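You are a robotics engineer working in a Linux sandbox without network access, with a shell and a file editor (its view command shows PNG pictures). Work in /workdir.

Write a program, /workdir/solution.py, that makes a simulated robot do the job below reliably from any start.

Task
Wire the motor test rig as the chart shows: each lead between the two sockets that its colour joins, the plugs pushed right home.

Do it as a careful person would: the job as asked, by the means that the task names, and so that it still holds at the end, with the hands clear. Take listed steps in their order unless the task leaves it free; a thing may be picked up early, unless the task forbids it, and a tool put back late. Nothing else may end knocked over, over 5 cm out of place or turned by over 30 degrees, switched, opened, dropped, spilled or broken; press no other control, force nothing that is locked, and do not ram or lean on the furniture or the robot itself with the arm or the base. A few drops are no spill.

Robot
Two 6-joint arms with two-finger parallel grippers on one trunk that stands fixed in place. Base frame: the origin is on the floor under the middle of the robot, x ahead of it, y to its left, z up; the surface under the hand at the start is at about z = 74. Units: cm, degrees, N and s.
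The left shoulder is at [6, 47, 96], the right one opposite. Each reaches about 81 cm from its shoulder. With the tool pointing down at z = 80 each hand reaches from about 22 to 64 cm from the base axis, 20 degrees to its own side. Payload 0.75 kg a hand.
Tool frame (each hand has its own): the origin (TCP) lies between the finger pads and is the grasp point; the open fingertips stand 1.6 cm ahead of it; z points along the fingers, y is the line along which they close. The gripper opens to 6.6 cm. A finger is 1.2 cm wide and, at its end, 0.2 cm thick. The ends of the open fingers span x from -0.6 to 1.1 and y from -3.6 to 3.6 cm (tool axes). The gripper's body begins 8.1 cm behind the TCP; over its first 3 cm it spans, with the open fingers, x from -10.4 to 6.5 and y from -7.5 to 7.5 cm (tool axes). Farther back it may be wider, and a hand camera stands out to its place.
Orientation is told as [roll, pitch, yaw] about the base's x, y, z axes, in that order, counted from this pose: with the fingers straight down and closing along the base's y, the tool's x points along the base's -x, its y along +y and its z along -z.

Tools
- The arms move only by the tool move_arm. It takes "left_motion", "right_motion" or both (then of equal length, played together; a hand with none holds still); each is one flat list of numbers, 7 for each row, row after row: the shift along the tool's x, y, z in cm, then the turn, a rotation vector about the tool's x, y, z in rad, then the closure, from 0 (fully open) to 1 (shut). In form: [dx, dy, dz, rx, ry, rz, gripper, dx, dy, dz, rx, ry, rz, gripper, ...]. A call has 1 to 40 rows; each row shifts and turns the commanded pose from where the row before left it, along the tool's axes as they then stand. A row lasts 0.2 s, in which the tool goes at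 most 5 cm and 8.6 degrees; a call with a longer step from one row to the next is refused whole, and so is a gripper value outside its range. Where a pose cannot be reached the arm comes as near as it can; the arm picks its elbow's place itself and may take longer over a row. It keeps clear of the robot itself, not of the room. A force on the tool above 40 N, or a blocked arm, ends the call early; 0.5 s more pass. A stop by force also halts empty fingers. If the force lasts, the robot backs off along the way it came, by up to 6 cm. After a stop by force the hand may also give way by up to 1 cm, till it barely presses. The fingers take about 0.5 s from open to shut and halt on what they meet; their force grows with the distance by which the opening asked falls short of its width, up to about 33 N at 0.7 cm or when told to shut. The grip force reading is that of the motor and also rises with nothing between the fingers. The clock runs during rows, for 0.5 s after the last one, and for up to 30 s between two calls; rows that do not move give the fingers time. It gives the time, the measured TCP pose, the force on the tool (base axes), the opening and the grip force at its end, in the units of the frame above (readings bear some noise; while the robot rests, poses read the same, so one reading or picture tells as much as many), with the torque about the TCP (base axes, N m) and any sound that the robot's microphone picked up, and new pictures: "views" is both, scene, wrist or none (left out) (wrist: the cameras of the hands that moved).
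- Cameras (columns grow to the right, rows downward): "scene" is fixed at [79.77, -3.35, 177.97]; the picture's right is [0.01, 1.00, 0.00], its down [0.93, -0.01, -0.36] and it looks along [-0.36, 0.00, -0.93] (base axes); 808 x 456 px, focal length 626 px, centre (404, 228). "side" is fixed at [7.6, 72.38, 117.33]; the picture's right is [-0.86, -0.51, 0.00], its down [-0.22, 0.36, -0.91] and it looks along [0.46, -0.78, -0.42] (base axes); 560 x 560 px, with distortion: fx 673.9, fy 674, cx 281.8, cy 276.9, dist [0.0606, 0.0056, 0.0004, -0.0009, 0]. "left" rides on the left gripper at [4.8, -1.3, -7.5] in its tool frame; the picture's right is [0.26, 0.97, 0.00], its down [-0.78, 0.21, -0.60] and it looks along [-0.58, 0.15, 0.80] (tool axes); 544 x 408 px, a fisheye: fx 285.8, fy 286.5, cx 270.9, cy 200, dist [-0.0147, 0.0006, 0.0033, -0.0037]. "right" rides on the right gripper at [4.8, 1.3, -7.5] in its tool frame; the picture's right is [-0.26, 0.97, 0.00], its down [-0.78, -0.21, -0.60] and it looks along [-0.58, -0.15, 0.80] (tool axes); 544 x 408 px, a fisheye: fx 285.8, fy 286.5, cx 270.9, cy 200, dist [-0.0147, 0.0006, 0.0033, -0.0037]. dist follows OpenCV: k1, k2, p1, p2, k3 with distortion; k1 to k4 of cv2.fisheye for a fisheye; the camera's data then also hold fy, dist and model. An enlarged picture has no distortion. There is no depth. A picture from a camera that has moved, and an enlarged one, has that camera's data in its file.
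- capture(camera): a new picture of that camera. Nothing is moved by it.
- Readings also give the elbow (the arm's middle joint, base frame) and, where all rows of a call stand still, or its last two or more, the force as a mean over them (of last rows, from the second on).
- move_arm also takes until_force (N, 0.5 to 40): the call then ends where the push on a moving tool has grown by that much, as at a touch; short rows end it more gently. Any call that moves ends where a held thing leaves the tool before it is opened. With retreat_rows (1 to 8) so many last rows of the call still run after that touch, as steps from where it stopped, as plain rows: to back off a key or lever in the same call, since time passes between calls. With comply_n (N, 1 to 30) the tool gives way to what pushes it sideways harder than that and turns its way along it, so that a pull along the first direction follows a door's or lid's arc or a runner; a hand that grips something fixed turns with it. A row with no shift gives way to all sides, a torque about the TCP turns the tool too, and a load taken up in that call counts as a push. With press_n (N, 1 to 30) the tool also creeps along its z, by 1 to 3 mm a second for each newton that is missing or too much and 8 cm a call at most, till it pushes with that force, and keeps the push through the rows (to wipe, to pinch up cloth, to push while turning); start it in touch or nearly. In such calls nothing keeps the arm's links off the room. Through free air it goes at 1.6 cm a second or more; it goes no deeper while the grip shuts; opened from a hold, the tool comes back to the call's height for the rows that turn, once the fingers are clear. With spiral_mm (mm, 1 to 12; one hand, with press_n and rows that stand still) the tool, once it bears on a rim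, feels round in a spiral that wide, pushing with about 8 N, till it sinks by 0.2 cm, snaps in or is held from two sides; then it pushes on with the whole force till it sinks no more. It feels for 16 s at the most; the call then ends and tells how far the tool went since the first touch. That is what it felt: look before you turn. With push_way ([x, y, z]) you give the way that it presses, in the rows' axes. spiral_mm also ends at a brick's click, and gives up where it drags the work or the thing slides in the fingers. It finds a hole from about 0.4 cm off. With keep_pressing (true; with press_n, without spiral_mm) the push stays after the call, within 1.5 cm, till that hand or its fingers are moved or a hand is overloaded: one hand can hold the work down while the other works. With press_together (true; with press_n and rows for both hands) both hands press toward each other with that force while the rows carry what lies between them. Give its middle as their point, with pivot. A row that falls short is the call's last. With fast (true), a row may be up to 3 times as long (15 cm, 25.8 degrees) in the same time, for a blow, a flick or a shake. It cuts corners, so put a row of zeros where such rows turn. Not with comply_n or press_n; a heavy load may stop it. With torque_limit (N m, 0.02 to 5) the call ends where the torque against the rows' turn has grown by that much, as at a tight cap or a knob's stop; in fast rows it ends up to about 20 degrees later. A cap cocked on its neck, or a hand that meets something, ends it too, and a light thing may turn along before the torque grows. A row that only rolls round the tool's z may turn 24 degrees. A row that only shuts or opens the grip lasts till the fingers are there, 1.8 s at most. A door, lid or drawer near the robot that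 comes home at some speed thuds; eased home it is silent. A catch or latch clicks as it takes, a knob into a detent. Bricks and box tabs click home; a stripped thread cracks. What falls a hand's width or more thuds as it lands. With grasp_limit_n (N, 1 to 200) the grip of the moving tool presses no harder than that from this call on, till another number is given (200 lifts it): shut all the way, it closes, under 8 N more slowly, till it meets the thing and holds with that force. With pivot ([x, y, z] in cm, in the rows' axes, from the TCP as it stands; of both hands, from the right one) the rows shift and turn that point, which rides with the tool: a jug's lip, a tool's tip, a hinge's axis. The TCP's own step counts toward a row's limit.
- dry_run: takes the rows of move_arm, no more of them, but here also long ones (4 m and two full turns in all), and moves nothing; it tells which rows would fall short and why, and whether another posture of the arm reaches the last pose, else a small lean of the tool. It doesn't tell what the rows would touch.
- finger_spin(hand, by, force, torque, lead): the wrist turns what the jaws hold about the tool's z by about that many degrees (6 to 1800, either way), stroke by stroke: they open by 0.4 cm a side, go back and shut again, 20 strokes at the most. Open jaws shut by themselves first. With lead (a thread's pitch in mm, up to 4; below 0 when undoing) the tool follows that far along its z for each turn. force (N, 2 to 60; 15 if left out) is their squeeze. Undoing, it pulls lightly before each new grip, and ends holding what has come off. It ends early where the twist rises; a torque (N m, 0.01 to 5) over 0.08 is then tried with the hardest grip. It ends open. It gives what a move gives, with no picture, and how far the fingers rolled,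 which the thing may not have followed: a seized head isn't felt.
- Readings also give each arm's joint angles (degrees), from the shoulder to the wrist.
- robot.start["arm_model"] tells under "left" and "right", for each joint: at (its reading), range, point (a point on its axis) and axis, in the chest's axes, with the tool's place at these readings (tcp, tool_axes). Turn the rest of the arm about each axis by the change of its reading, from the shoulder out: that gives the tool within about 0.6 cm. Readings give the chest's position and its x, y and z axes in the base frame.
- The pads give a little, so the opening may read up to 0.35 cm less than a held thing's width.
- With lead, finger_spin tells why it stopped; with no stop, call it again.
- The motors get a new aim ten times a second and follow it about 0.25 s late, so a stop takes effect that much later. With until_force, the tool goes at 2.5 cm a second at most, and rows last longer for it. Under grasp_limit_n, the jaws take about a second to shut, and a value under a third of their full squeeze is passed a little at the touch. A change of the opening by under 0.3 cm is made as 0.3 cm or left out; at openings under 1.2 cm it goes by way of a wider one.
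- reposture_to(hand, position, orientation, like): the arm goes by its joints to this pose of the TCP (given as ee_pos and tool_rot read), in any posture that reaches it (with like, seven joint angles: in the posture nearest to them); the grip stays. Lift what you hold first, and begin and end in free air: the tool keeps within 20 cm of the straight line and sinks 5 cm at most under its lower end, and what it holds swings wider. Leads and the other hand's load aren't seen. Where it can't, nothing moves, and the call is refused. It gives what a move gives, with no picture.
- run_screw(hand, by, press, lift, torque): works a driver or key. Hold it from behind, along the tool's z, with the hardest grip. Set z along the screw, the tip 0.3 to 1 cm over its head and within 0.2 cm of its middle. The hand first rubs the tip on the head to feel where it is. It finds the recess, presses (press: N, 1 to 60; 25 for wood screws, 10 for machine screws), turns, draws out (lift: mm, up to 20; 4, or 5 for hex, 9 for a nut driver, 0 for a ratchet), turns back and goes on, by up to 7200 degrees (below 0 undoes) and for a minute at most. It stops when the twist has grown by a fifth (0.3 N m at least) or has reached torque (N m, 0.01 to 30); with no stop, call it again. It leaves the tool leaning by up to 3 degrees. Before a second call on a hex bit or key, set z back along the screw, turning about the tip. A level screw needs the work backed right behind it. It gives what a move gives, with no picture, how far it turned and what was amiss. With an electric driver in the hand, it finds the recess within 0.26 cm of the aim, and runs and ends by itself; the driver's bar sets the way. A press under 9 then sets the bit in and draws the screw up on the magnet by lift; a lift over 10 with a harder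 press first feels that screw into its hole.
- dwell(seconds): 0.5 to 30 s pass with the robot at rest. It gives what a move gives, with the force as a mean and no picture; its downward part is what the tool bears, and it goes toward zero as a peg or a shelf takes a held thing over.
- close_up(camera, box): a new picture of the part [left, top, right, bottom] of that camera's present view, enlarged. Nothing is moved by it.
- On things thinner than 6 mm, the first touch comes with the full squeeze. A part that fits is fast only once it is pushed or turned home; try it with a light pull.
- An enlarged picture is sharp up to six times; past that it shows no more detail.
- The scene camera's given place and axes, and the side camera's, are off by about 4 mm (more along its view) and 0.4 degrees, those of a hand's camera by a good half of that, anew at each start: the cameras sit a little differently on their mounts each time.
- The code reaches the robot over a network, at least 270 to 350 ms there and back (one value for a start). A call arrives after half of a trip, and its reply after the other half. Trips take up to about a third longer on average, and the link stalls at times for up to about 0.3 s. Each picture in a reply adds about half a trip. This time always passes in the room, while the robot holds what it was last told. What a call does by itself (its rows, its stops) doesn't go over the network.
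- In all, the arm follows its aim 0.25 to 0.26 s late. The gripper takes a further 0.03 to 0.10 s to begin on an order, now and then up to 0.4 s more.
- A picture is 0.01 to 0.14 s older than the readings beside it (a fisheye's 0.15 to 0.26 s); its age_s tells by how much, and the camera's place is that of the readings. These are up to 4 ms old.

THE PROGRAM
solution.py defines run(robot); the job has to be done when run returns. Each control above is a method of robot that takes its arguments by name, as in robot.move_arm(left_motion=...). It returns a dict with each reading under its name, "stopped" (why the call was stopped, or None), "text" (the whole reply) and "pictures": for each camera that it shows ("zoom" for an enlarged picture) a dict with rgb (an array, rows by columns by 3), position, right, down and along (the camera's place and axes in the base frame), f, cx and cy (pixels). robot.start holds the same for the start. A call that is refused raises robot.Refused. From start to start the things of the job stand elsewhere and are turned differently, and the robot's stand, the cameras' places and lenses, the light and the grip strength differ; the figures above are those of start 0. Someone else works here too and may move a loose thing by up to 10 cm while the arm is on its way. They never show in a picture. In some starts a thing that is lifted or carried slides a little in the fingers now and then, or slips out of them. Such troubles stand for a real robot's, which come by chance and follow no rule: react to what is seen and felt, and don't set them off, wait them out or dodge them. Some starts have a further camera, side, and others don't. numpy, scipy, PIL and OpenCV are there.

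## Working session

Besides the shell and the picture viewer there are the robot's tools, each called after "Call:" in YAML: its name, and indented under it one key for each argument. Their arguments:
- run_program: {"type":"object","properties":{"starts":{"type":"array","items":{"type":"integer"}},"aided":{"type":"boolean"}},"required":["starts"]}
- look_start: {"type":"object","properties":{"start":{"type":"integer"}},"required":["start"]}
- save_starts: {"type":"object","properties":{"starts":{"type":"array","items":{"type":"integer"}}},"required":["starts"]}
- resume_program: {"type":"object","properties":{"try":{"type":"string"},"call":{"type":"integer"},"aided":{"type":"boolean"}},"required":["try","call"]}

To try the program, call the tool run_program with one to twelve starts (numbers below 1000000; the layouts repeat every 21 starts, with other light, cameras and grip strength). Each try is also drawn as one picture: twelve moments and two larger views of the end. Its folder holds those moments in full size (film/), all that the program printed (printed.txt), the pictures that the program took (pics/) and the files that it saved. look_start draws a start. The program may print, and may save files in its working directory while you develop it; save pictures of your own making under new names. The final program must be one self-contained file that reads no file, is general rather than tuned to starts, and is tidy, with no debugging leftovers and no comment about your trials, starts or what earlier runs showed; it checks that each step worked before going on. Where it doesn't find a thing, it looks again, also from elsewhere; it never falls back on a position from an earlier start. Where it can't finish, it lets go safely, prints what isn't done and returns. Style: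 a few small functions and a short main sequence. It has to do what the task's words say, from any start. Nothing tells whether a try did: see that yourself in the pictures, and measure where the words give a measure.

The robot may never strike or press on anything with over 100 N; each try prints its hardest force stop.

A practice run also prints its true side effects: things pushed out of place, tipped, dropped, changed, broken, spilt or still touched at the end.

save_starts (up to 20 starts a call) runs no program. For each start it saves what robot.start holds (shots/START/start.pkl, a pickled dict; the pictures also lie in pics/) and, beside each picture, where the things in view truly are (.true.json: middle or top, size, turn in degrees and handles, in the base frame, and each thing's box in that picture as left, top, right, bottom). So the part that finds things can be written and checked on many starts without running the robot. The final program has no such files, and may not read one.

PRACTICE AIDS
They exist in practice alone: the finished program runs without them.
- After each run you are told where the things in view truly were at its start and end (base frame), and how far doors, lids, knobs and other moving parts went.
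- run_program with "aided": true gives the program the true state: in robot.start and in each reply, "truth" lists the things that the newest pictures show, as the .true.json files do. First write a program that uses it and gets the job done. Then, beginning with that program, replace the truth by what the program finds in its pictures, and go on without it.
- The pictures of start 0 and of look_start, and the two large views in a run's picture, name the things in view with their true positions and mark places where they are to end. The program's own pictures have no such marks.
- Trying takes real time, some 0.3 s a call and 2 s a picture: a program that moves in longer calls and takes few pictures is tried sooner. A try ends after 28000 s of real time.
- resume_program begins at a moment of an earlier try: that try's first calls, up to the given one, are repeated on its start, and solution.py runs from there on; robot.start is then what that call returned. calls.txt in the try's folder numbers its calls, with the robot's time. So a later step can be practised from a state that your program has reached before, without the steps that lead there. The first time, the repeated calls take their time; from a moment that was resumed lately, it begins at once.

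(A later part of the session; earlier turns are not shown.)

Call:
run_program:
  starts: [2,3,7,8,9,11,12,13,15,17]
  aided: true

```text
start 2: the program ran to its end; ended at 1983 s after 1136 calls; force stops 1, the hardest at 40 N; side effects: none; picture: runs/029_start2/film.png
truly, at the start (base frame, cm): red lead middle [53.3, 24.9, 74.4]; red plug middle [45.0, 32.6, 74.6], turned -122.0 degrees; red plug middle [42.9, 29.1, 74.6], turned -119.0 degrees; yellow lead middle [54.8, 18.0, 74.4]; yellow plug middle [44.1, 20.9, 74.6], turned -93.0 degrees; yellow plug middle [43.5, 16.8, 74.6], turned -94.0 degrees; green lead middle [60.2, 11.4, 74.2]; green plug middle [49.2, 13.7, 74.6], turned -91.0 degrees; green plug middle [49.1, 9.5, 74.6], turned -92.0 degrees; blue lead middle [62.4, -31.4, 74.2]; blue plug middle [53.1, -31.2, 74.6], turned -54.0 degrees; blue plug middle [55.6, -34.6, 74.6], turned -54.0 degrees; black lead middle [49.4, -36.0, 74.2]; black plug middle [41.6, -28.0, 74.6], turned -125.0 degrees; black plug middle [39.2, -31.4, 74.6], turned -125.0 degrees
truly, at the end (base frame, cm): red lead middle [50.2, -4.7, 86.0]; red plug middle [44.6, 0.0, 79.3], turned 1.0 degrees; red plug middle [54.0, 1.8, 79.3], turned 99.0 degrees; yellow lead middle [52.9, -7.3, 80.6]; yellow plug middle [54.0, -15.0, 79.3], turned -163.0 degrees; yellow plug middle [44.6, -4.4, 79.3], turned 179.0 degrees; green lead middle [51.0, -10.5, 81.0]; green plug middle [44.6, -12.6, 79.3], turned -55.0 degrees; green plug middle [54.0, -7.4, 79.3], turned -48.0 degrees; blue lead middle [50.5, -22.6, 82.1]; blue plug middle [54.0, -19.2, 79.3], turned -32.0 degrees; blue plug middle [44.6, -16.6, 79.3], turned -110.0 degrees; black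 lead middle [53.5, -13.6, 80.6]; black plug middle [54.0, -22.8, 79.3], turned -37.0 degrees; black plug middle [54.0, -2.2, 79.3], turned 75.0 degrees
left: []

start 3: the program ran to its end; ended at 1808 s after 975 calls; force stops 0; side effects: none; picture: runs/029_start3/film.png
truly, at the start (base frame, cm): red lead middle [61.9, 30.9, 74.2]; red plug middle [52.1, 35.9, 74.6], turned -111.0 degrees; red plug middle [50.5, 32.0, 74.6], turned -104.0 degrees; yellow lead middle [45.7, 22.4, 74.2]; yellow plug middle [35.1, 17.9, 74.6], turned -56.0 degrees; yellow plug middle [37.7, 14.7, 74.6], turned -56.0 degrees; green lead middle [54.1, 24.1, 74.3]; green plug middle [43.2, 22.2, 74.6], turned -67.0 degrees; green plug middle [44.5, 18.0, 74.6], turned -68.0 degrees; blue lead middle [61.4, -27.0, 74.2]; blue plug middle [52.5, -24.9, 74.6], turned -77.0 degrees; blue plug middle [53.4, -29.0, 74.6], turned -77.0 degrees; black lead middle [56.5, -46.5, 74.2]; black plug middle [48.6, -38.6, 74.6], turned -124.0 degrees; black plug middle [46.2, -42.1, 74.6], turned -124.0 degrees; wiring chart middle [77.6, -7.8, 87.3], turned -99.0 degrees
truly, at the end (base frame, cm): red lead middle [52.7, 8.0, 80.2]; red plug middle [44.6, 5.0, 79.3], turned 140.0 degrees; red plug middle [54.0, 6.8, 79.3], turned -166.0 degrees; yellow lead middle [50.3, -2.6, 85.0]; yellow plug middle [54.0, -10.0, 79.3], turned -85.0 degrees; yellow plug middle [44.6, 0.6, 79.3], turned -175.0 degrees; green lead middle [47.8, -1.3, 81.6]; green plug middle [44.6, -7.6, 79.3], turned 68.0 degrees; green plug middle [54.0, -2.4, 79.3], turned 138.0 degrees; blue lead middle [50.4, -13.3, 84.5]; blue plug middle [54.0, -14.2, 79.3], turned -87.0 degrees; blue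 plug middle [44.6, -11.6, 79.3], turned -117.0 degrees; black lead middle [57.5, -6.8, 83.2]; black plug middle [54.0, -17.8, 79.4], turned -30.0 degrees; black plug middle [54.0, 2.8, 79.3], turned 69.0 degrees
left: []

start 7: the program ran to its end; ended at 1476 s after 815 calls; force stops 0; side effects: none; picture: runs/029_start7/film.png
truly, at the start (base frame, cm): red lead middle [52.5, 36.7, 74.2]; red plug middle [41.3, 38.2, 74.6], turned -87.0 degrees; red plug middle [41.5, 34.0, 74.6], turned -87.0 degrees; yellow lead middle [66.4, 24.1, 74.2]; yellow plug middle [55.2, 24.9, 74.6], turned -83.0 degrees; yellow plug middle [55.7, 20.7, 74.6], turned -83.0 degrees; green lead middle [58.2, 17.6, 74.2]; green plug middle [47.1, 19.8, 74.6], turned -85.0 degrees; green plug middle [47.4, 15.6, 74.6], turned -85.0 degrees; blue lead middle [51.3, -27.4, 74.2]; blue plug middle [40.9, -23.2, 74.6], turned -101.0 degrees; blue plug middle [40.1, -27.4, 74.6], turned -101.0 degrees; black lead middle [50.3, -36.2, 74.2]; black plug middle [39.4, -33.4, 74.6], turned -94.0 degrees; black plug middle [39.1, -37.6, 74.6], turned -94.0 degrees
truly, at the end (base frame, cm): red lead middle [51.3, 5.3, 82.0]; red plug middle [44.6, 5.0, 79.3], turned 105.0 degrees; red plug middle [54.0, 6.8, 79.3], turned -169.0 degrees; yellow lead middle [48.4, -3.3, 80.2]; yellow plug middle [54.0, -10.0, 79.3], turned -154.0 degrees; yellow plug middle [44.6, 0.6, 79.3], turned -100.0 degrees; green lead middle [49.8, 0.3, 82.4]; green plug middle [44.6, -7.6, 79.3], turned -154.0 degrees; green plug middle [54.0, -2.4, 79.3], turned -113.0 degrees; blue lead middle [52.2, -17.0, 80.6]; blue plug middle [54.0, -14.2, 79.3], turned -32.0 degrees; blue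 plug middle [44.6, -11.6, 79.3], turned -54.0 degrees; black lead middle [53.4, -9.7, 80.4]; black plug middle [54.0, -17.8, 79.3], turned -31.0 degrees; black plug middle [54.0, 2.8, 79.3], turned 66.0 degrees
left: []

start 8: the program ran to its end; ended at 1411 s after 753 calls; force stops 0; side effects: none; picture: runs/029_start8/film.png
truly, at the start (base frame, cm): red lead middle [47.2, 37.2, 74.2]; red plug middle [36.7, 33.3, 74.6], turned -59.0 degrees; red plug middle [38.8, 29.7, 74.6], turned -59.0 degrees; yellow lead middle [63.0, 27.8, 74.2]; yellow plug middle [52.5, 31.7, 74.6], turned -100.0 degrees; yellow plug middle [51.8, 27.5, 74.6], turned -100.0 degrees; green lead middle [60.5, 21.6, 74.2]; green plug middle [49.6, 24.2, 74.6], turned -92.0 degrees; green plug middle [49.4, 20.0, 74.6], turned -92.0 degrees; blue lead middle [49.8, -23.4, 74.2]; blue plug middle [39.1, -20.0, 74.6], turned -97.0 degrees; blue plug middle [38.6, -24.2, 74.6], turned -97.0 degrees; black lead middle [63.8, -39.7, 74.2]; black plug middle [55.2, -32.6, 74.6], turned -119.0 degrees; black plug middle [53.2, -36.3, 74.6], turned -119.0 degrees
truly, at the end (base frame, cm): red lead middle [50.8, 10.2, 81.9]; red plug middle [44.6, 10.0, 79.3], turned 97.0 degrees; red plug middle [54.0, 11.8, 79.3], turned -166.0 degrees; yellow lead middle [46.0, -4.4, 81.2]; yellow plug middle [54.0, -5.0, 79.3], turned 155.0 degrees; yellow plug middle [44.6, 5.6, 79.3], turned -178.0 degrees; green lead middle [52.7, 3.9, 82.3]; green plug middle [44.6, -2.6, 79.3], turned -110.0 degrees; green plug middle [54.0, 2.6, 79.3], turned -103.0 degrees; blue lead middle [52.1, -12.1, 80.4]; blue plug middle [54.0, -9.2, 79.3], turned -81.0 degrees; blue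 plug middle [44.6, -6.6, 79.3], turned -42.0 degrees; black lead middle [50.9, -4.0, 81.7]; black plug middle [54.0, -12.8, 79.3], turned -30.0 degrees; black plug middle [54.0, 7.8, 79.3], turned 149.0 degrees
left: []

start 9: the program ran to its end; ended at 1762 s after 983 calls; force stops 7, the hardest at 49 N; side effects: none; picture: runs/029_start9/film.png
truly, at the start (base frame, cm): red lead middle [60.7, 28.1, 74.2]; red plug middle [49.7, 30.5, 74.6], turned -91.0 degrees; red plug middle [49.6, 26.3, 74.6], turned -91.0 degrees; yellow lead middle [53.9, 15.6, 74.2]; yellow plug middle [42.7, 16.5, 74.6], turned -84.0 degrees; yellow plug middle [43.2, 12.3, 74.6], turned -84.0 degrees; green lead middle [58.8, 7.9, 74.2]; green plug middle [47.6, 8.4, 74.6], turned -82.0 degrees; green plug middle [48.2, 4.2, 74.6], turned -82.0 degrees; blue lead middle [62.4, -36.4, 74.3]; blue plug middle [53.9, -32.9, 74.6], turned -90.0 degrees; blue plug middle [53.9, -37.1, 74.6], turned -90.0 degrees; black lead middle [53.3, -48.7, 74.2]; black plug middle [42.3, -46.7, 74.6], turned -90.0 degrees; black plug middle [42.3, -50.8, 74.6], turned -90.0 degrees
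truly, at the end (base frame, cm): red lead middle [53.1, -1.1, 81.1]; red plug middle [44.6, -5.0, 79.3], turned 159.0 degrees; red plug middle [54.0, -3.2, 79.3], turned -160.0 degrees; yellow lead middle [53.4, -13.5, 80.5]; yellow plug middle [54.0, -20.0, 79.3], turned -151.0 degrees; yellow plug middle [44.6, -9.4, 79.3], turned -169.0 degrees; green lead middle [45.7, -17.1, 78.3]; green plug middle [44.6, -17.6, 79.3], turned 72.0 degrees; green plug middle [48.2, -14.5, 75.8], turned -108.0 degrees; blue lead middle [51.2, -26.5, 84.2]; blue plug middle [54.0, -24.2, 79.3], turned -29.0 degrees; blue plug middle [44.6, -21.6, 79.3], turned -114.0 degrees; black lead middle [54.4, -18.9, 81.0]; black plug middle [54.0, -27.8, 79.3], turned -30.0 degrees; black plug middle [54.0, -7.2, 79.3], turned 89.0 degrees
left: ['METER COM']

start 11: the program ran to its end; ended at 1539 s after 817 calls; force stops 0; side effects: none; picture: runs/029_start11/film.png
truly, at the start (base frame, cm): red lead middle [65.7, 32.2, 74.2]; red plug middle [56.4, 38.6, 74.6], turned -114.0 degrees; red plug middle [54.7, 34.7, 74.6], turned -114.0 degrees; yellow lead middle [62.3, 18.4, 74.2]; yellow plug middle [54.0, 26.0, 74.6], turned -121.0 degrees; yellow plug middle [51.8, 22.4, 74.6], turned -121.0 degrees; green lead middle [46.0, 11.9, 74.9]; green plug middle [35.3, 15.0, 74.6], turned -92.0 degrees; green plug middle [35.1, 10.8, 74.6], turned -92.0 degrees; blue lead middle [63.7, -27.4, 74.2]; blue plug middle [54.7, -25.0, 74.6], turned -94.0 degrees; blue plug middle [54.4, -29.2, 74.6], turned -94.0 degrees; black lead middle [53.8, -32.5, 74.2]; black plug middle [42.5, -32.9, 74.6], turned -53.0 degrees; black plug middle [45.0, -36.3, 74.6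], turned -53.0 degrees
truly, at the end (base frame, cm): red lead middle [50.6, 7.3, 80.5]; red plug middle [44.6, 5.0, 79.3], turned 135.0 degrees; red plug middle [54.0, 6.8, 79.2], turned -170.0 degrees; yellow lead middle [49.8, -2.5, 81.5]; yellow plug middle [54.0, -10.0, 79.3], turned -45.0 degrees; yellow plug middle [44.6, 0.6, 79.3], turned -179.0 degrees; green lead middle [44.1, -5.6, 83.1]; green plug middle [44.6, -7.6, 79.3], turned -155.0 degrees; green plug middle [54.0, -2.4, 79.3], turned -159.0 degrees; blue lead middle [52.8, -16.5, 81.7]; blue plug middle [54.0, -14.2, 79.3], turned -78.0 degrees; blue plug middle [44.6, -11.6, 79.3], turned -55.0 degrees; black lead middle [57.5, -6.7, 83.9]; black plug middle [54.0, -17.8, 79.3], turned -32.0 degrees; black plug middle [54.0, 2.8, 79.3], turned 21.0 degrees
left: []

start 12: the program ran to its end; ended at 1716 s after 922 calls; force stops 0; side effects: none; picture: runs/029_start12/film.png
truly, at the start (base frame, cm): red lead middle [43.5, 34.0, 74.2]; red plug middle [32.9, 30.2, 74.6], turned -60.0 degrees; red plug middle [35.0, 26.6, 74.6], turned -60.0 degrees; yellow lead middle [46.8, 16.3, 74.2]; yellow plug middle [36.4, 19.4, 74.6], turned -104.0 degrees; yellow plug middle [35.3, 15.4, 74.6], turned -104.0 degrees; green lead middle [56.6, 12.0, 74.2]; green plug middle [45.5, 13.2, 74.6], turned -85.0 degrees; green plug middle [45.8, 9.0, 74.6], turned -85.0 degrees; blue lead middle [44.9, -27.6, 74.2]; blue plug middle [34.5, -22.9, 74.6], turned -88.0 degrees; blue plug middle [34.7, -27.1, 74.6], turned -88.0 degrees; black lead middle [53.5, -48.7, 74.2]; black plug middle [44.9, -41.5, 74.6], turned -119.0 degrees; black plug middle [42.8, -45.1, 74.6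], turned -119.0 degrees
truly, at the end (base frame, cm): red lead middle [51.3, 1.1, 81.8]; red plug middle [44.6, 0.0, 79.3], turned 96.0 degrees; red plug middle [54.0, 1.8, 79.3], turned -158.0 degrees; yellow lead middle [53.0, -6.9, 81.4]; yellow plug middle [54.0, -15.0, 79.3], turned -109.0 degrees; yellow plug middle [44.6, -4.4, 79.3], turned -114.0 degrees; green lead middle [46.1, -5.8, 81.3]; green plug middle [54.0, -7.4, 79.3], turned -81.0 degrees; green plug middle [44.6, -12.6, 79.3], turned 63.0 degrees; blue lead middle [50.2, -22.1, 80.6]; blue plug middle [44.6, -16.6, 79.3], turned 159.0 degrees; blue plug middle [54.0, -19.2, 79.3], turned -32.0 degrees; black lead middle [57.6, -11.9, 83.7]; black plug middle [54.0, -22.8, 79.3], turned -30.0 degrees; black plug middle [54.0, -2.2, 79.3], turned 80.0 degrees
left: []

start 13: the program ran to its end; ended at 1713 s after 915 calls; force stops 0; side effects: none; picture: runs/029_start13/film.png
truly, at the start (base frame, cm): red lead middle [58.1, 39.8, 74.2]; red plug middle [48.2, 34.6, 74.6], turned -52.0 degrees; red plug middle [50.8, 31.3, 74.6], turned -52.0 degrees; yellow lead middle [42.6, 19.8, 74.2]; yellow plug middle [32.0, 16.1, 74.6], turned -60.0 degrees; yellow plug middle [34.1, 12.5, 74.6], turned -60.0 degrees; green lead middle [54.0, 24.4, 74.3]; green plug middle [43.5, 20.4, 74.6], turned -59.0 degrees; green plug middle [45.7, 16.8, 74.6], turned -59.0 degrees; blue lead middle [39.7, -19.7, 74.2]; blue plug middle [30.5, -16.1, 74.6], turned -51.0 degrees; blue plug middle [33.2, -19.4, 74.6], turned -51.0 degrees; black lead middle [55.2, -42.4, 74.2]; black plug middle [47.2, -34.5, 74.6], turned -124.0 degrees; black plug middle [44.8, -38.0, 74.6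], turned -124.0 degrees; wiring chart middle [78.7, 1.3, 87.3], turned -82.0 degrees
truly, at the end (base frame, cm): red lead middle [50.8, 6.2, 81.8]; red plug middle [44.6, 5.0, 79.3], turned 95.0 degrees; red plug middle [54.0, 6.8, 79.3], turned -166.0 degrees; yellow lead middle [50.0, -7.8, 80.9]; yellow plug middle [54.0, -10.0, 79.3], turned -129.0 degrees; yellow plug middle [44.6, 0.6, 79.3], turned -100.0 degrees; green lead middle [49.4, -1.7, 81.4]; green plug middle [44.6, -7.6, 79.3], turned 72.0 degrees; green plug middle [54.0, -2.4, 79.3], turned 114.0 degrees; blue lead middle [51.3, -16.0, 81.6]; blue plug middle [54.0, -14.2, 79.3], turned -90.0 degrees; blue plug middle [44.6, -11.6, 79.3], turned -96.0 degrees; black lead middle [57.5, -7.0, 84.2]; black plug middle [54.0, -17.8, 79.5], turned -29.0 degrees; black plug middle [54.0, 2.8, 79.3], turned 70.0 degrees
left: []

start 15: the program ran to its end; ended at 1689 s after 956 calls; force stops 1, the hardest at 40 N; side effects: none; picture: runs/029_start15/film.png
truly, at the start (base frame, cm): red lead middle [51.6, 27.0, 74.2]; red plug middle [42.2, 33.1, 74.6], turned -112.0 degrees; red plug middle [40.6, 29.2, 74.6], turned -112.0 degrees; yellow lead middle [48.0, 9.6, 74.2]; yellow plug middle [38.5, 15.6, 74.6], turned -112.0 degrees; yellow plug middle [36.9, 11.7, 74.6], turned -112.0 degrees; green lead middle [45.2, 7.6, 74.5]; green plug middle [35.4, 6.3, 74.6], turned -93.0 degrees; green plug middle [35.2, 2.1, 74.6], turned -93.0 degrees; blue lead middle [47.0, -27.0, 75.0]; blue plug middle [36.1, -28.0, 74.6], turned -69.0 degrees; blue plug middle [37.7, -31.9, 74.6], turned -69.0 degrees; black lead middle [58.1, -33.9, 74.2]; black plug middle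 [47.0, -32.0, 74.6], turned -89.0 degrees; black plug middle [47.1, -36.2, 74.6], turned -89.0 degrees
truly, at the end (base frame, cm): red lead middle [50.2, -1.8, 88.7]; red plug middle [44.6, 0.0, 79.3], turned 169.0 degrees; red plug middle [54.0, 1.8, 79.3], turned -171.0 degrees; yellow lead middle [47.8, -7.5, 81.4]; yellow plug middle [54.0, -15.0, 79.3], turned 23.0 degrees; yellow plug middle [44.6, -4.4, 79.3], turned -180.0 degrees; green lead middle [46.2, -5.6, 84.1]; green plug middle [54.0, -7.4, 79.3], turned -78.0 degrees; green plug middle [44.6, -12.6, 79.3], turned -8.0 degrees; blue lead middle [53.6, -18.8, 83.0]; blue plug middle [54.0, -19.2, 79.3], turned -29.0 degrees; blue plug middle [44.6, -16.6, 79.3], turned -62.0 degrees; black lead middle [59.0, -13.0, 84.3]; black plug middle [54.0, -2.2, 79.3], turned -60.0 degrees; black plug middle [54.0, -22.8, 79.3], turned -13.0 degrees
left: []

start 17: the program ran to its end; ended at 2356 s after 1310 calls; force stops 4, the hardest at 43 N; side effects: none; picture: runs/029_start17/film.png
truly, at the start (base frame, cm): red lead middle [46.6, 26.4, 74.2]; red plug middle [35.6, 24.4, 74.6], turned -69.0 degrees; red plug middle [37.0, 20.5, 74.6], turned -69.0 degrees; yellow lead middle [61.5, 29.6, 74.3]; yellow plug middle [50.4, 28.2, 74.6], turned -72.0 degrees; yellow plug middle [51.7, 24.2, 74.6], turned -72.0 degrees; green lead middle [56.8, 19.6, 74.2]; green plug middle [45.6, 19.8, 74.6], turned -80.0 degrees; green plug middle [46.3, 15.7, 74.6], turned -80.0 degrees; blue lead middle [44.1, -22.9, 74.2]; blue plug middle [33.8, -18.0, 74.6], turned -98.0 degrees; blue plug middle [33.2, -22.2, 74.6], turned -98.0 degrees; black lead middle [54.4, -31.9, 74.2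]; black plug middle [43.2, -31.9, 74.6], turned -79.0 degrees; black plug middle [44.0, -36.1, 74.6], turned -79.0 degrees; wiring chart middle [77.0, -6.5, 87.3], turned -92.0 degrees
truly, at the end (base frame, cm): red lead middle [50.3, 5.3, 82.0]; red plug middle [44.6, 5.0, 79.3], turned 46.0 degrees; red plug middle [54.0, 6.8, 79.3], turned -168.0 degrees; yellow lead middle [48.1, -2.3, 80.9]; yellow plug middle [54.0, -10.0, 79.3], turned -106.0 degrees; yellow plug middle [44.6, 0.6, 79.3], turned -101.0 degrees; green lead middle [48.6, -0.1, 84.1]; green plug middle [44.6, -7.6, 79.3], turned -155.0 degrees; green plug middle [54.0, -2.4, 79.3], turned -124.0 degrees; blue lead middle [58.0, -11.5, 80.3]; blue plug middle [51.8, -17.4, 75.8], turned -169.0 degrees; blue plug middle [54.0, -14.2, 79.3], turned 14.0 degrees; black lead middle [53.0, -9.2, 82.4]; black plug middle [54.0, -17.8, 79.4], turned -5.0 degrees; black plug middle [54.0, 2.8, 79.3], turned 68.0 degrees
left: ['SPEED WIPER']
```

```bash
cd /workdir && ls && wc -l src/*.py devwrap.py && ls runs | tail -30 && python3 sm.py $(ls runs|grep ^029)
```

```text
build.sh
cal.pkl
cal2.pkl
chk.py
col.py
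devlib.py
devwrap.py
e8.py
ed.py
face.png
fr.py
fric.py
geo.py
held.pkl
hist.py
ins.py
jseq.py
kin.py
lands.py
last.sh
look.pkl
m.py
mk_held.py
mont.py
nt.sh
nthere.py
old
pics
pics.py
play.py
replay.py
resume.py
runs
seg.sh
shots
sm.py
snaps.py
solution.py
sounds.py
src
st.py
start0
stats.py
stiff.py
stiff2.py
t_fit.py
t_h2.py
t_h3.py
t_held.py
t_map.py
t_merit.py
t_next.py
t_nm.py
t_order.py
t_order2.py
t_plan.py
t_rank.py
t_seat.py
t_sock.py
t_spots.py
t_stand.py
t_tmp.py
t_touch.py
trk.py
v
vis.py
wayp.py
  132 src/a_base.py
  212 src/b_arm.py
  158 src/c_rig.py
  213 src/d_see.py
  141 src/e_plan.py
  388 src/f_job.py
   48 devwrap.py
 1292 total
025_start9
026_start11
026_start3
026_start9
027_start0
027_start1
027_start11
027_start2
027_start3
027_start4
027_start5
027_start6
027_start7
027_start9
028_start0
028_start11
028_start3
028_start4
028_start7
028_start9
029_start11
029_start12
029_start13
029_start15
029_start17
029_start2
029_start3
029_start7
029_start8
029_start9
029_start11
   105 ok  SWITCH OUT   i41Lt.v--R-!
   216 ok  METER A      i118Ll i141Rt<166 the plug lies askew in> i184Rd.v-!
   273 ok  MOTOR +      i229Rt.v-!
   386 ok  SPEED WIPER  i286Rt<310 the plug lies askew in> i328Rt.v--R-!
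   447 ok  MOTOR -      i399Rt.v-!
   507 ok  SUPPLY -     i460Rt.v-!
   590 ok  METER COM    i520Ll i543Rt.v--
   647 ok  SPEED LOW    i603Lt.v-!
   720 ok  SUPPLY +     i660Lt.v--R-!
   810 ok  SWITCH IN    i733Ll i754Lt.v--R-!
029_start12
   96 ok  SWITCH OUT   i44Lt.v--
   193 ok  METER A      i109Ll i130Rt.v--R-!
   255 ok  MOTOR +      i206Rd.v--R--!
   318 ok  SPEED WIPER  i268Rt.v-!
   387 ok  MOTOR -      i331Rd.v--R--!
   463 ok  SUPPLY -     i400Rt.v--R--!
   630 ok  METER COM    i476Ll i499Rt<525 the plug lies askew in> i543Ll i567Rt.v--R--!
   698 ok  SPEED LOW    i643Rt.v--R-!
   768 ok  SUPPLY +     i711Ld.v--R-!
   915 ok  SWITCH IN    i781Lt.v--R----R------R------R---- PULL v--R-!
029_start13
   78 ok  SWITCH OUT   i41Ld.v-!
   348 ok  MOTOR +      i91Ll i113Rt<136 the plug lies askew in> i154Rt<176 slip> i194Rt<217 the plug lies askew in> i238Ll i265Rt<285 slip> i303Rt.v-!
   402 ok  SPEED WIPER  i361Rt.v!
   492 ok  MOTOR -      i415Rd.v--R----R-----R--!
   551 ok  SUPPLY -     i505Rt.v-!
   637 ok  METER COM    i564Ll i587Rt.v--
   695 ok  SPEED LOW    i650Ld.v--R-!
   756 ok  SUPPLY +     i708Lt.v--
   820 ok  SWITCH IN    i769Lt.v--
   908 ok  METER A      i833Rk i846Rt.v--R-!
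029_start15
   93 ok  SWITCH OUT   i44Lt.v-!
   192 ok  METER A      i106Ll i135Rt.v--R-!
   251 ok  MOTOR +      i205Rt.v-!
   317 ok  SPEED WIPER  i264Rt.v--R-!
   590 ok  MOTOR -      i330Rt?v--R--!R------R------R--- PULL v--R-!R------R------R-- PULL #<516 the force on the tool > i535Rt.v--R-!
   675 ok  SUPPLY -     i603Rl i624Rt.v-!
   746 ok  METER COM    i688Rt.v--R-!
   821 ok  SPEED LOW    i759Rt.v--R--!
   886 ok  SUPPLY +     i834Ld.v--R-!
   949 ok  SWITCH IN    i899Lt.v-!
029_start17
   88 ok  SWITCH OUT   i41Lt.v--
   175 ok  METER A      i101Ll i125Rt.v-!
   302 ok  MOTOR +      i188Rt.v-!R----R------R------R---- PULL v
   642 ok  MOTOR +      i315Rl i336Rt.v-!R----R------R------R--- PULL x<442 nohole> i460Rd.v--R----R------R------R--- PULL vR<566 the plug couldn't be t> i585Rd.v--R--!
   791 ok  MOTOR -      i i i i i<679 noplug> i i i i i i720Rl#<722 the force on the tool > i i739Rl#<742 the force on the tool > i753Rd.v!
   868 ok  SUPPLY -     i804Rt.v--R---!
   966 ok  METER COM    i881Ll i901Rt.v--R-!
   1036 ok  SPEED LOW    i979Lt.v--R-!
   1094 ok  SUPPLY +     i1049Ld.v--R-!
   1160 ok  SWITCH IN    i1107Lt.v--R--!
  ...  i i1179Rl<1187 nogrip> i i i i i<1225 noplug> i i i i i i1266Rl<1280 nogrip># i i1300Rl#<1305 the force on the tool >
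029_start2
   98 ok  SWITCH OUT   i41Lt.v--R-!
   199 ok  METER A      i111Ll i133Rt.v--R-!
   275 ok  MOTOR +      i212Rt.v--R--!
   349 ok  SPEED WIPER  i288Rt.v--R-!
   423 ok  MOTOR -      i362Rd.v--R---#-R--!
   495 ok  SUPPLY -     i436Rt.v--R-!
   598 ok  METER COM    i508Ll i532Rt.v--R---!
   757 ok  SPEED LOW    i611Lt.v--R--R<678 the plug couldn't be t> i692Rd<698 notthere> i709Rt.v-!
   1028 ok  SUPPLY +     i770Ld.v-!R---#-R---#-R----R---- PULL v--R<893 the plug couldn't be t> i907Lt#<930 the held thing left th> i944Ll i965Lt.v--R--!
   1129 ok  SWITCH IN    i1041Ll i1068Lt.v--R-!
029_start3
   75 ok  SWITCH OUT   i41Ld.v--
   327 ok  MOTOR +      i88Ll i113Rt<134 slip> i148Rt<170 slip> i189Rt<210 slip> i224Rt<247 the plug lies askew in> i266Rt.v--R--!
   401 ok  SPEED WIPER  i340Rt.v--R-!
   468 ok  MOTOR -      i414Rd.v--R--
   543 ok  SUPPLY -     i481Rt.v--R-!
   638 ok  METER COM    i556Ll i579Rt.v--R-!
   686 ok  SPEED LOW    i651Ld.v--
   754 ok  SUPPLY +     i699Lt.v--R-!
   845 ok  SWITCH IN    i767Ll i788Lt.v--R-!
   968 ok  METER A      i858Rl i881Rt.v--.v--R-!
029_start7
   90 ok  SWITCH OUT   i41Lt.v-!
   198 ok  METER A      i103Ll i125Rt.v--R--!
   260 ok  MOTOR +      i211Rd.v--R--!
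   323 ok  SPEED WIPER  i273Rt.v--R-!
   388 ok  MOTOR -      i336Rd.v--R--!
   493 ok  SUPPLY -     i401Rt.v--R---R---R---!
   596 ok  METER COM    i506Ll i529Rt.v--R-!
   665 ok  SPEED LOW    i609Lt.v--R-!
   729 ok  SUPPLY +     i678Ld.v--R-!
   808 ok  SWITCH IN    i742Lt.v--R--!
029_start8
   99 ok  SWITCH OUT   i44Lt.v--R-!
   165 ok  METER A      i112Ld.v--R!
   215 ok  MOTOR +      i178Rd.v-!
   288 ok  SPEED WIPER  i228Rt.x.v--
   347 ok  MOTOR -      i301Rt.v--
   444 ok  SUPPLY -     i360Rl i385Lt.v--R-!
   561 ok  METER COM    i457Ll i478Rt.v--R----R-!
   630 ok  SPEED LOW    i574Lt.v--R-!
   688 ok  SUPPLY +     i643Ld.v--R-!
   746 ok  SWITCH IN    i701Lt.v-!
029_start9
   91 ok  SWITCH OUT   i41Lt.v--
   174 ok  METER A      i104Ll i126Rt.v-!
   243 ok  MOTOR +      i187Rt.v--R-!
   313 ok  SPEED WIPER  i256Rt.v--R-!
   362 ok  MOTOR -      i326Rd.v-!
   421 ok  SUPPLY -     i375Rt?v-!
   572 ok  METER COM    i434Ll i457Rt.v--R----R------R------R---- PULL v--
   664 ok  SPEED LOW    i585Ll i606Rt.v--R--!
   826 ok  SUPPLY +     i i i689Rl#<693 the force on the tool > i i i716Rl#<720 the force on the tool > i i i743Rl#<750 the force on the tool > i761Rl#<767 the force on the tool > i778Lt.v-!
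   895 ok  SWITCH IN    i839Lt.v--R-!
  ...  i908Rl#<914 the force on the tool > i i i937Rl#<940 the force on the tool > i i i963Rl#<966 the force on the tool > i#<978 short>
```

```bash
cd /workdir && cat src/a_base.py src/b_arm.py
```

```text
"""Wires the motor test rig as its chart shows.

The rig serves as the target on which both arms are calibrated. A plug is taken off the table with
the hand leaning over its cord, so that the hand, leaning the other way, holds it upright. A plug
that can't be taken so where it lies is first laid out in front of the rig.
Lengths are in cm, angles in degrees; poses are 4 x 4 matrices in the base frame.
"""
import contextlib
import itertools

import cv2
import numpy as np
from scipy.optimize import least_squares
from scipy.spatial.transform import Rotation

TABLE, DECK, HIGH = 74.0, 78.15, 90.0  # heights of the table, of the modules' tops and of travel
UP = np.array([0.0, 0.0, 1.0])


class Setback(Exception):
    """A step didn't work; the plug is looked for and tried anew."""


# ---------------------------------------------------------------- geometry

inv, norm = np.linalg.inv, np.linalg.norm


def first(option):
    return option[0]


def unit(v):
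    return v / norm(v, axis=-1, keepdims=True)


def rot(axes, angles):
    return Rotation.from_euler(axes, angles, degrees=True).as_matrix()


def rotvec(T):
    return Rotation.from_matrix(T[:3, :3]).as_rotvec()


def pose(R=np.eye(3), p=(0, 0, 0)):
    T = np.eye(4)
    T[:3, :3], T[:3, 3] = R, p
    return T


def twist(x):
    return pose(Rotation.from_rotvec(x[:3]).as_matrix(), x[3:])


def shifted(T, by):
    return pose(p=by) @ T


def raised(T, height):
    return shifted(T, max(height - T[2, 3], 0) * UP)


def apply(T, points):
    return np.asarray(points, float) @ T[:3, :3].T + T[:3, 3]


def beyond(x, y, box):
    """How far a point lies beyond each side of a box: (x from, x to, y from, y to)."""
    return np.array([box[0] - x, x - box[1], box[2] - y, y - box[3]])


def inside(x, y, box, margin=0.0):
    return beyond(x, y, box).max(0) < margin


DOWN = np.diag([-1.0, 1.0, -1.0])


def leaning(heading, lean):
    """Tool axes with the fingers leaning toward the heading and the camera on the other side."""
    return rot("ZY", [heading, -lean]) @ DOWN


class View:
    """An undistorted picture with its camera's pose T."""

    def __init__(self, pic):
        u, _, v = np.linalg.svd(np.column_stack([pic["right"], pic["down"], pic["along"]]))
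        self.rgb, self.T = pic["rgb"], pose(u @ v, pic["position"])
        self.K = np.array([[pic["f"], 0, pic["cx"] - .5], [0, pic["f"], pic["cy"] - .5], [0, 0, 1]])

    def pixels(self, points, T=None):
        q = apply(inv(self.T if T is None else T), points) @ self.K.T
        return q[..., :2] / np.maximum(q[..., 2:], 1e-3)

    def on_plane(self, px, plane):
        """The x and y at which the pixels' rays meet the plane."""
        q = np.c_[px, np.ones(len(px))] @ inv(self.homography(plane)).T
        return q[:, :2] / q[:, 2:]

    def homography(self, plane):
        return self.K @ (inv(self.T) @ plane)[:3, [0, 1, 3]]

    def sample(self, image, points):
        """The image's values where a grid of points shows; 0 outside the picture."""
        return cv2.remap(image, np.float32(self.pixels(points)), None, cv2.INTER_LINEAR)

    def cover(self, solids):
        """Where convex solids, given by their corners, show."""
        mask = np.zeros(self.rgb.shape[:2], np.uint8)
        for corners in solids:
            hull = cv2.convexHull(np.int32(np.clip(self.pixels(corners), -9999, 9999) * 8))
            cv2.fillConvexPoly(mask, hull, 1, shift=3)
        return mask > 0


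def grid(scale, box):
    """The x and y of the pixels of a top view, at so many pixels per cm."""
    return np.mgrid[box[0]:box[1]:1 / scale, box[2]:box[3]:1 / scale]


def correlate(image, patch, mask):
    score = cv2.matchTemplate(image, patch, cv2.TM_CCOEFF_NORMED, mask=np.uint8(mask))
    return np.where(np.abs(score) <= 1, score, 0)


def best_of(score):
    return np.unravel_index(np.argmax(score), score.shape)


def disc(radius):
    return cv2.getStructuringElement(cv2.MORPH_ELLIPSE, (2 * round(radius) + 1,) * 2)


# ---------------------------------------------------------------- the arms

WRIST_AXES = rot("Y", -90) @ DOWN
STIFFNESS = np.array([550, 550, 550, 200, 200, 200])  # of the joints, in N cm per degree
PICTURE = np.array([544, 408])
WIDE, NEAR, HELD = (70, 0, 474, 330), (130, 0, 410, 240), (171, 40, 371, 240)  # parts of a hand camera's picture
HALVES = (75, 0, 290, 120), (252, 0, 467, 120)
FINGERTIP = [(x, y, 1.6) for x in (-.12, .87) for y in (0, .2)]
FINGER = [*FINGERTIP, (-2.2, .55, -5), (1.9, .45, -5), (-2.2, 3, -5), (2.3, 3, -5)]
KNUCKLE = list(itertools.product((-2.3, 2.9), (.65, 3.4), (-6.6, -4.8)))
PALM = [list(itertools.product((-2, 2), (-7.5, 7.5), (-8.1, -11))),
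        [(x, y, z) for x, z in ((5.4, -6.7), (6.2, -7.9), (0, -9)) for y in (-3.3, 3.3)],  # camera
        [(x, y, z) for x, z in ((-9.7, -9.3), (-11.1, -11.6), (0, -9)) for y in (-3.3, 3.3)]]  # bracket


def jaws(width, parts=(FINGER, KNUCKLE)):
    """The corners of the fingers' parts, in the tool's frame."""
    return [(np.array(part) + (0, width / 2, 0)) * (1, side, 1) for part in parts for side in (1, -1)]


class Arm:
    """One arm. Its poses are the true ones: those of the joints' readings plus their calibrated offsets."""

    def __init__(self, robot, side):
        self.robot, self.side, self.sign = robot, side, 1 if side == "left" else -1
        model = robot.start["arm_model"][side]
        shoulder, elbow, wrist, tcp = np.array([*(model["point"][i] for i in (1, 3, 5)), model["tcp"]])
        self.shoulder = shoulder + robot.start["chest position"]
        self.links = norm([elbow - shoulder, wrist - elbow, tcp - wrist], axis=1)
        self.crook = np.degrees(np.arccos(unit(elbow - shoulder)[2])) - model["at"][1]
        self.shoulder_end = model["range"][1][1]
        self.offsets, self.mount_error = np.zeros(6), np.zeros(6)
        self.grip, self.snaps, self.held = 0.0, 0, np.eye(4)
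        self.take_in(robot.start)
        self.aim = self.reading
        camera = View(robot.start["pictures"][side])
        self.mount, self.lens = inv(self.reading) @ camera.T, camera.K

    def take_in(self, reply):
        self.reading = pose(rot("xyz", reply[self.side + "_tool_rot"]) @ DOWN, reply[self.side + "_ee_pos"])
        self.width, self.force = reply[self.side + "_gripper_width"], np.array(reply[self.side + "_wrist_force"])

    def forward(self, q):
        upper, fore = rot("ZY", [[q[0], q[1] + self.crook - 90], [q[0], q[1] + q[2] - 90]])
        R = fore @ rot("XYX", q[3:]) @ WRIST_AXES
        return pose(R, self.shoulder + self.links @ [upper[:, 0], fore[:, 0], R[:, 2]])

    def joints(self, T):
        """Elbow up, wrist bent the usual way; beyond reach, the all but stretched arm."""
        upper, fore, hand = self.links
        w = T[:3, 3] - hand * T[:3, 2] - self.shoulder
        r = min(norm(w), upper + fore - .3)
        a, b = np.degrees(np.arccos([(upper ** 2 + r * r - fore ** 2) / (2 * upper * r),
                                     (fore ** 2 + r * r - upper ** 2) / (2 * fore * r)]))
        heading, rise = np.degrees([np.arctan2(w[1], w[0]), np.arcsin(unit(w)[2])])
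        M = rot("ZY", [heading, b - rise]).T @ T[:3, :3] @ WRIST_AXES.T
        wrist = np.arctan2(M[1, 0], -M[2, 0]), np.arccos(np.clip(M[0, 0], -1, 1)), np.arctan2(M[0, 1], M[0, 2])
        return np.r_[heading, 90 - rise - a - self.crook, a + b + self.crook, np.degrees(wrist)]

    def ease(self, T):
        """By how many degrees the pose is clear of the joints' ends and of the singular postures."""
        q = self.joints(T) - self.offsets
        return min(self.shoulder_end - q[1], q[1] + 45, (q[2] - self.crook - 20) / 2, 140 - q[2],
                   105 - abs(q[3]), q[4] - 14, 116 - q[4], 165 - abs(q[5]))

    @property
    def tool(self):
        return self.forward(self.joints(self.reading) + self.offsets)

    @property
    def plug(self):
        return self.tool @ self.held

    def camera(self, q):
        return self.forward(q + self.offsets) @ self.mount @ twist(self.mount_error)

    def send(self, rows, **options):
        reply = self.robot.move_arm(**{self.side + "_motion": np.ravel(rows).tolist()}, **options)
        self.take_in(reply)
        self.snaps += "snap" in reply["text"]
        self.stopped = reply["stopped"] or ("out of reach" in reply["text"] and "the arm fell short")

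    def play(self, path, rest=0, **options):
        """Runs the commanded pose along the path, then holds it for so many rows."""
        steps = [inv(a) @ b for a, b in zip([self.aim] + path, path)] + [np.eye(4)] * rest
        self.aim = path[-1] if path else self.aim
        for i in range(0, len(steps), 40):
            self.send([(*s[:3, 3], *rotvec(s), self.grip) for s in steps[i:i + 40]], **options)
            if self.stopped:
                if "sank" not in self.stopped: dbg("STOP", self.stopped[:90])
                self.aim = self.reading
                break

    def go(self, path, rest=0):
        """Runs a path on which nothing should stop the arm."""
        self.play(path, rest)
        if self.stopped:
            raise Setback(self.stopped)

    def line(self, goal, step):
        """A straight path of commanded poses."""
        turn, shift = rotvec(inv(self.aim) @ goal), goal[:3, 3] - self.aim[:3, 3]
        n = int(max(norm(shift) / step, norm(turn) / .12)) + 1
        return [shifted(self.aim @ twist(np.r_[turn * t, 0, 0, 0]), shift * t) for t in np.arange(1, n + 1) / n]

    def sweep(self, q0, q1, floor=0):
        """A path on which all joints turn evenly, raised where it dips under the floor."""
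        n = int(np.abs(q1 - q0).max() / 9) + 1
        while True:
            path = [raised(self.forward(q), floor) for q in np.linspace(q0, q1, n + 1)]
            steps = [inv(a) @ b for a, b in zip(path, path[1:])]
            excess = max(max(norm(s[:3, 3]) / 3.5, norm(rotvec(s)) / .14) for s in steps)
            if excess <= 1:
                return path[1:]
            n = int(n * excess) + 1

    def travel(self, goal, rest=1):
        """Goes up, across and down to the goal."""
        self.aim = self.reading
        here, there = self.joints(self.aim), self.joints(goal) - self.offsets
        over_here, over_there = (self.joints(raised(self.forward(q), HIGH)) for q in (here, there))
        floor = min(self.forward(over_here)[2, 3], self.forward(over_there)[2, 3], HIGH)
        self.go(self.sweep(here, over_here) + self.sweep(over_here, over_there, floor)
                + self.sweep(over_there, there), rest)

    def nudge(self, by, step=1.5):
        self.go(self.line(shifted(self.aim, by), step))

    def head_for(self, goal, step=.7):
        self.go(self.line(self.aim @ inv(self.tool) @ goal, step))

    def settle(self, goal, within, point):
        """Goes straight to the goal; works against the joints' friction till the tool's point is there."""
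        for attempt in range(9):
            miss = apply(goal, point) - apply(self.tool, point)
            miss[2] -= np.clip(miss[2], -.15, .15)
            if attempt < 2 and norm(rotvec(inv(self.tool) @ goal)) > .015:
                self.head_for(goal)
            elif norm(miss) > within:
                self.nudge(.75 * miss, .7)
            else:
                break
        dbg("settle", attempt, apply(goal, point) - apply(self.tool, point), np.degrees(rotvec(goal @ inv(self.tool))))

    def press_down(self, force=4, **options):
        self.play([], 12, press_n=force, push_way=(-self.tool[2, :3]).tolist(), **options)

    def drag(self, by):
        self.play(self.line(shifted(self.aim, by), .3), press_n=2, push_way=(-self.tool[2, :3]).tolist())

    def bear(self, force):
        """Winds the joints up by as much as it takes for the tool to meet this force."""
        q = self.joints(self.reading)
        levers = np.degrees([(self.forward(q + turn) - self.forward(q))[:3, 3] for turn in np.eye(6)])
        self.play(self.line(self.forward(self.joints(self.aim) + levers @ (self.force - force) / STIFFNESS), .4))

    def relax(self):
        """Unwinds the joints, so that the tool presses on nothing."""
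        for _ in range(4):
            self.bear(2 * UP)
            if norm(self.force) < 7:
                break
        self.aim = self.reading

    def open_to(self, width, rest=0):
        """Sets the opening; without rows of rest, it changes during the next move."""
        self.grip = float(np.clip(1 - width / 6.6, 0, 1))
        if rest:
            self.play([], rest)

    def squeeze(self, force=200):
        self.play([], 3, grasp_limit_n=force)

    def regrip(self):
        """Lets go for a moment, too short for a springy cord to pull the plug away, and grips with full force."""
        self.send([(0, 0, 0, 0, 0, 0, grip) for grip in (1 - 1.5 / 6.6, 1, 1, 1)], grasp_limit_n=200)

    def look(self, box):
        view = View(self.robot.close_up(camera=self.side, box=list(box))["pictures"]["zoom"])
        view.arm, view.q, view.width = self, self.joints(view.T @ inv(self.mount)), self.width
        view.T, self.view = self.camera(view.q), view
        return view

    def zoom_on(self, point, size):
        """A picture of so many cm round a point."""
        ray, f = apply(inv(self.camera(self.joints(self.reading))), point), self.lens[0, 0]
        middle, half = self.lens[:2, 2] + f * np.arccos(unit(ray)[2]) * unit(ray[:2]), f * size / 2 / norm(ray)
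        middle = np.clip(middle, half, PICTURE - half)
        return self.look(np.r_[middle - half, middle + half].astype(int).tolist())

    def look_at(self, target, heading, lean, distance, box):
        """Points the fingers at the target, or as near to it as they can, and takes a picture."""
        R, homeward = leaning(heading, lean), unit((self.shoulder - target) * (1, 1, 0))
        goals = [pose(R, target - distance * R[:, 2] + shift * homeward) for shift in range(25)]
        self.travel(max(goals, key=lambda goal: min(self.ease(goal), 4)), 2)
        return self.look(box)

    def park(self):
        """Goes out of the way, to where the camera overlooks the arm's half of the table."""
        self.open_to(6.6)
        goal = pose(leaning(-15 * self.sign, 20), (34, 26 * self.sign, 117))
        if norm(self.tool[:3, 3] - goal[:3, 3]) > 3:
            self.travel(goal, 2)


def hidden(view, margin):
    """Where the fingers, grown by about the margin, hide a hand camera's view."""
    tool = view.T @ inv(view.arm.mount @ twist(view.arm.mount_error))
    mask = view.cover(apply(tool, part) for part in jaws(view.width))
    return cv2.dilate(np.uint8(mask), disc(margin * view.K[0, 0] / 10)) > 0
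```

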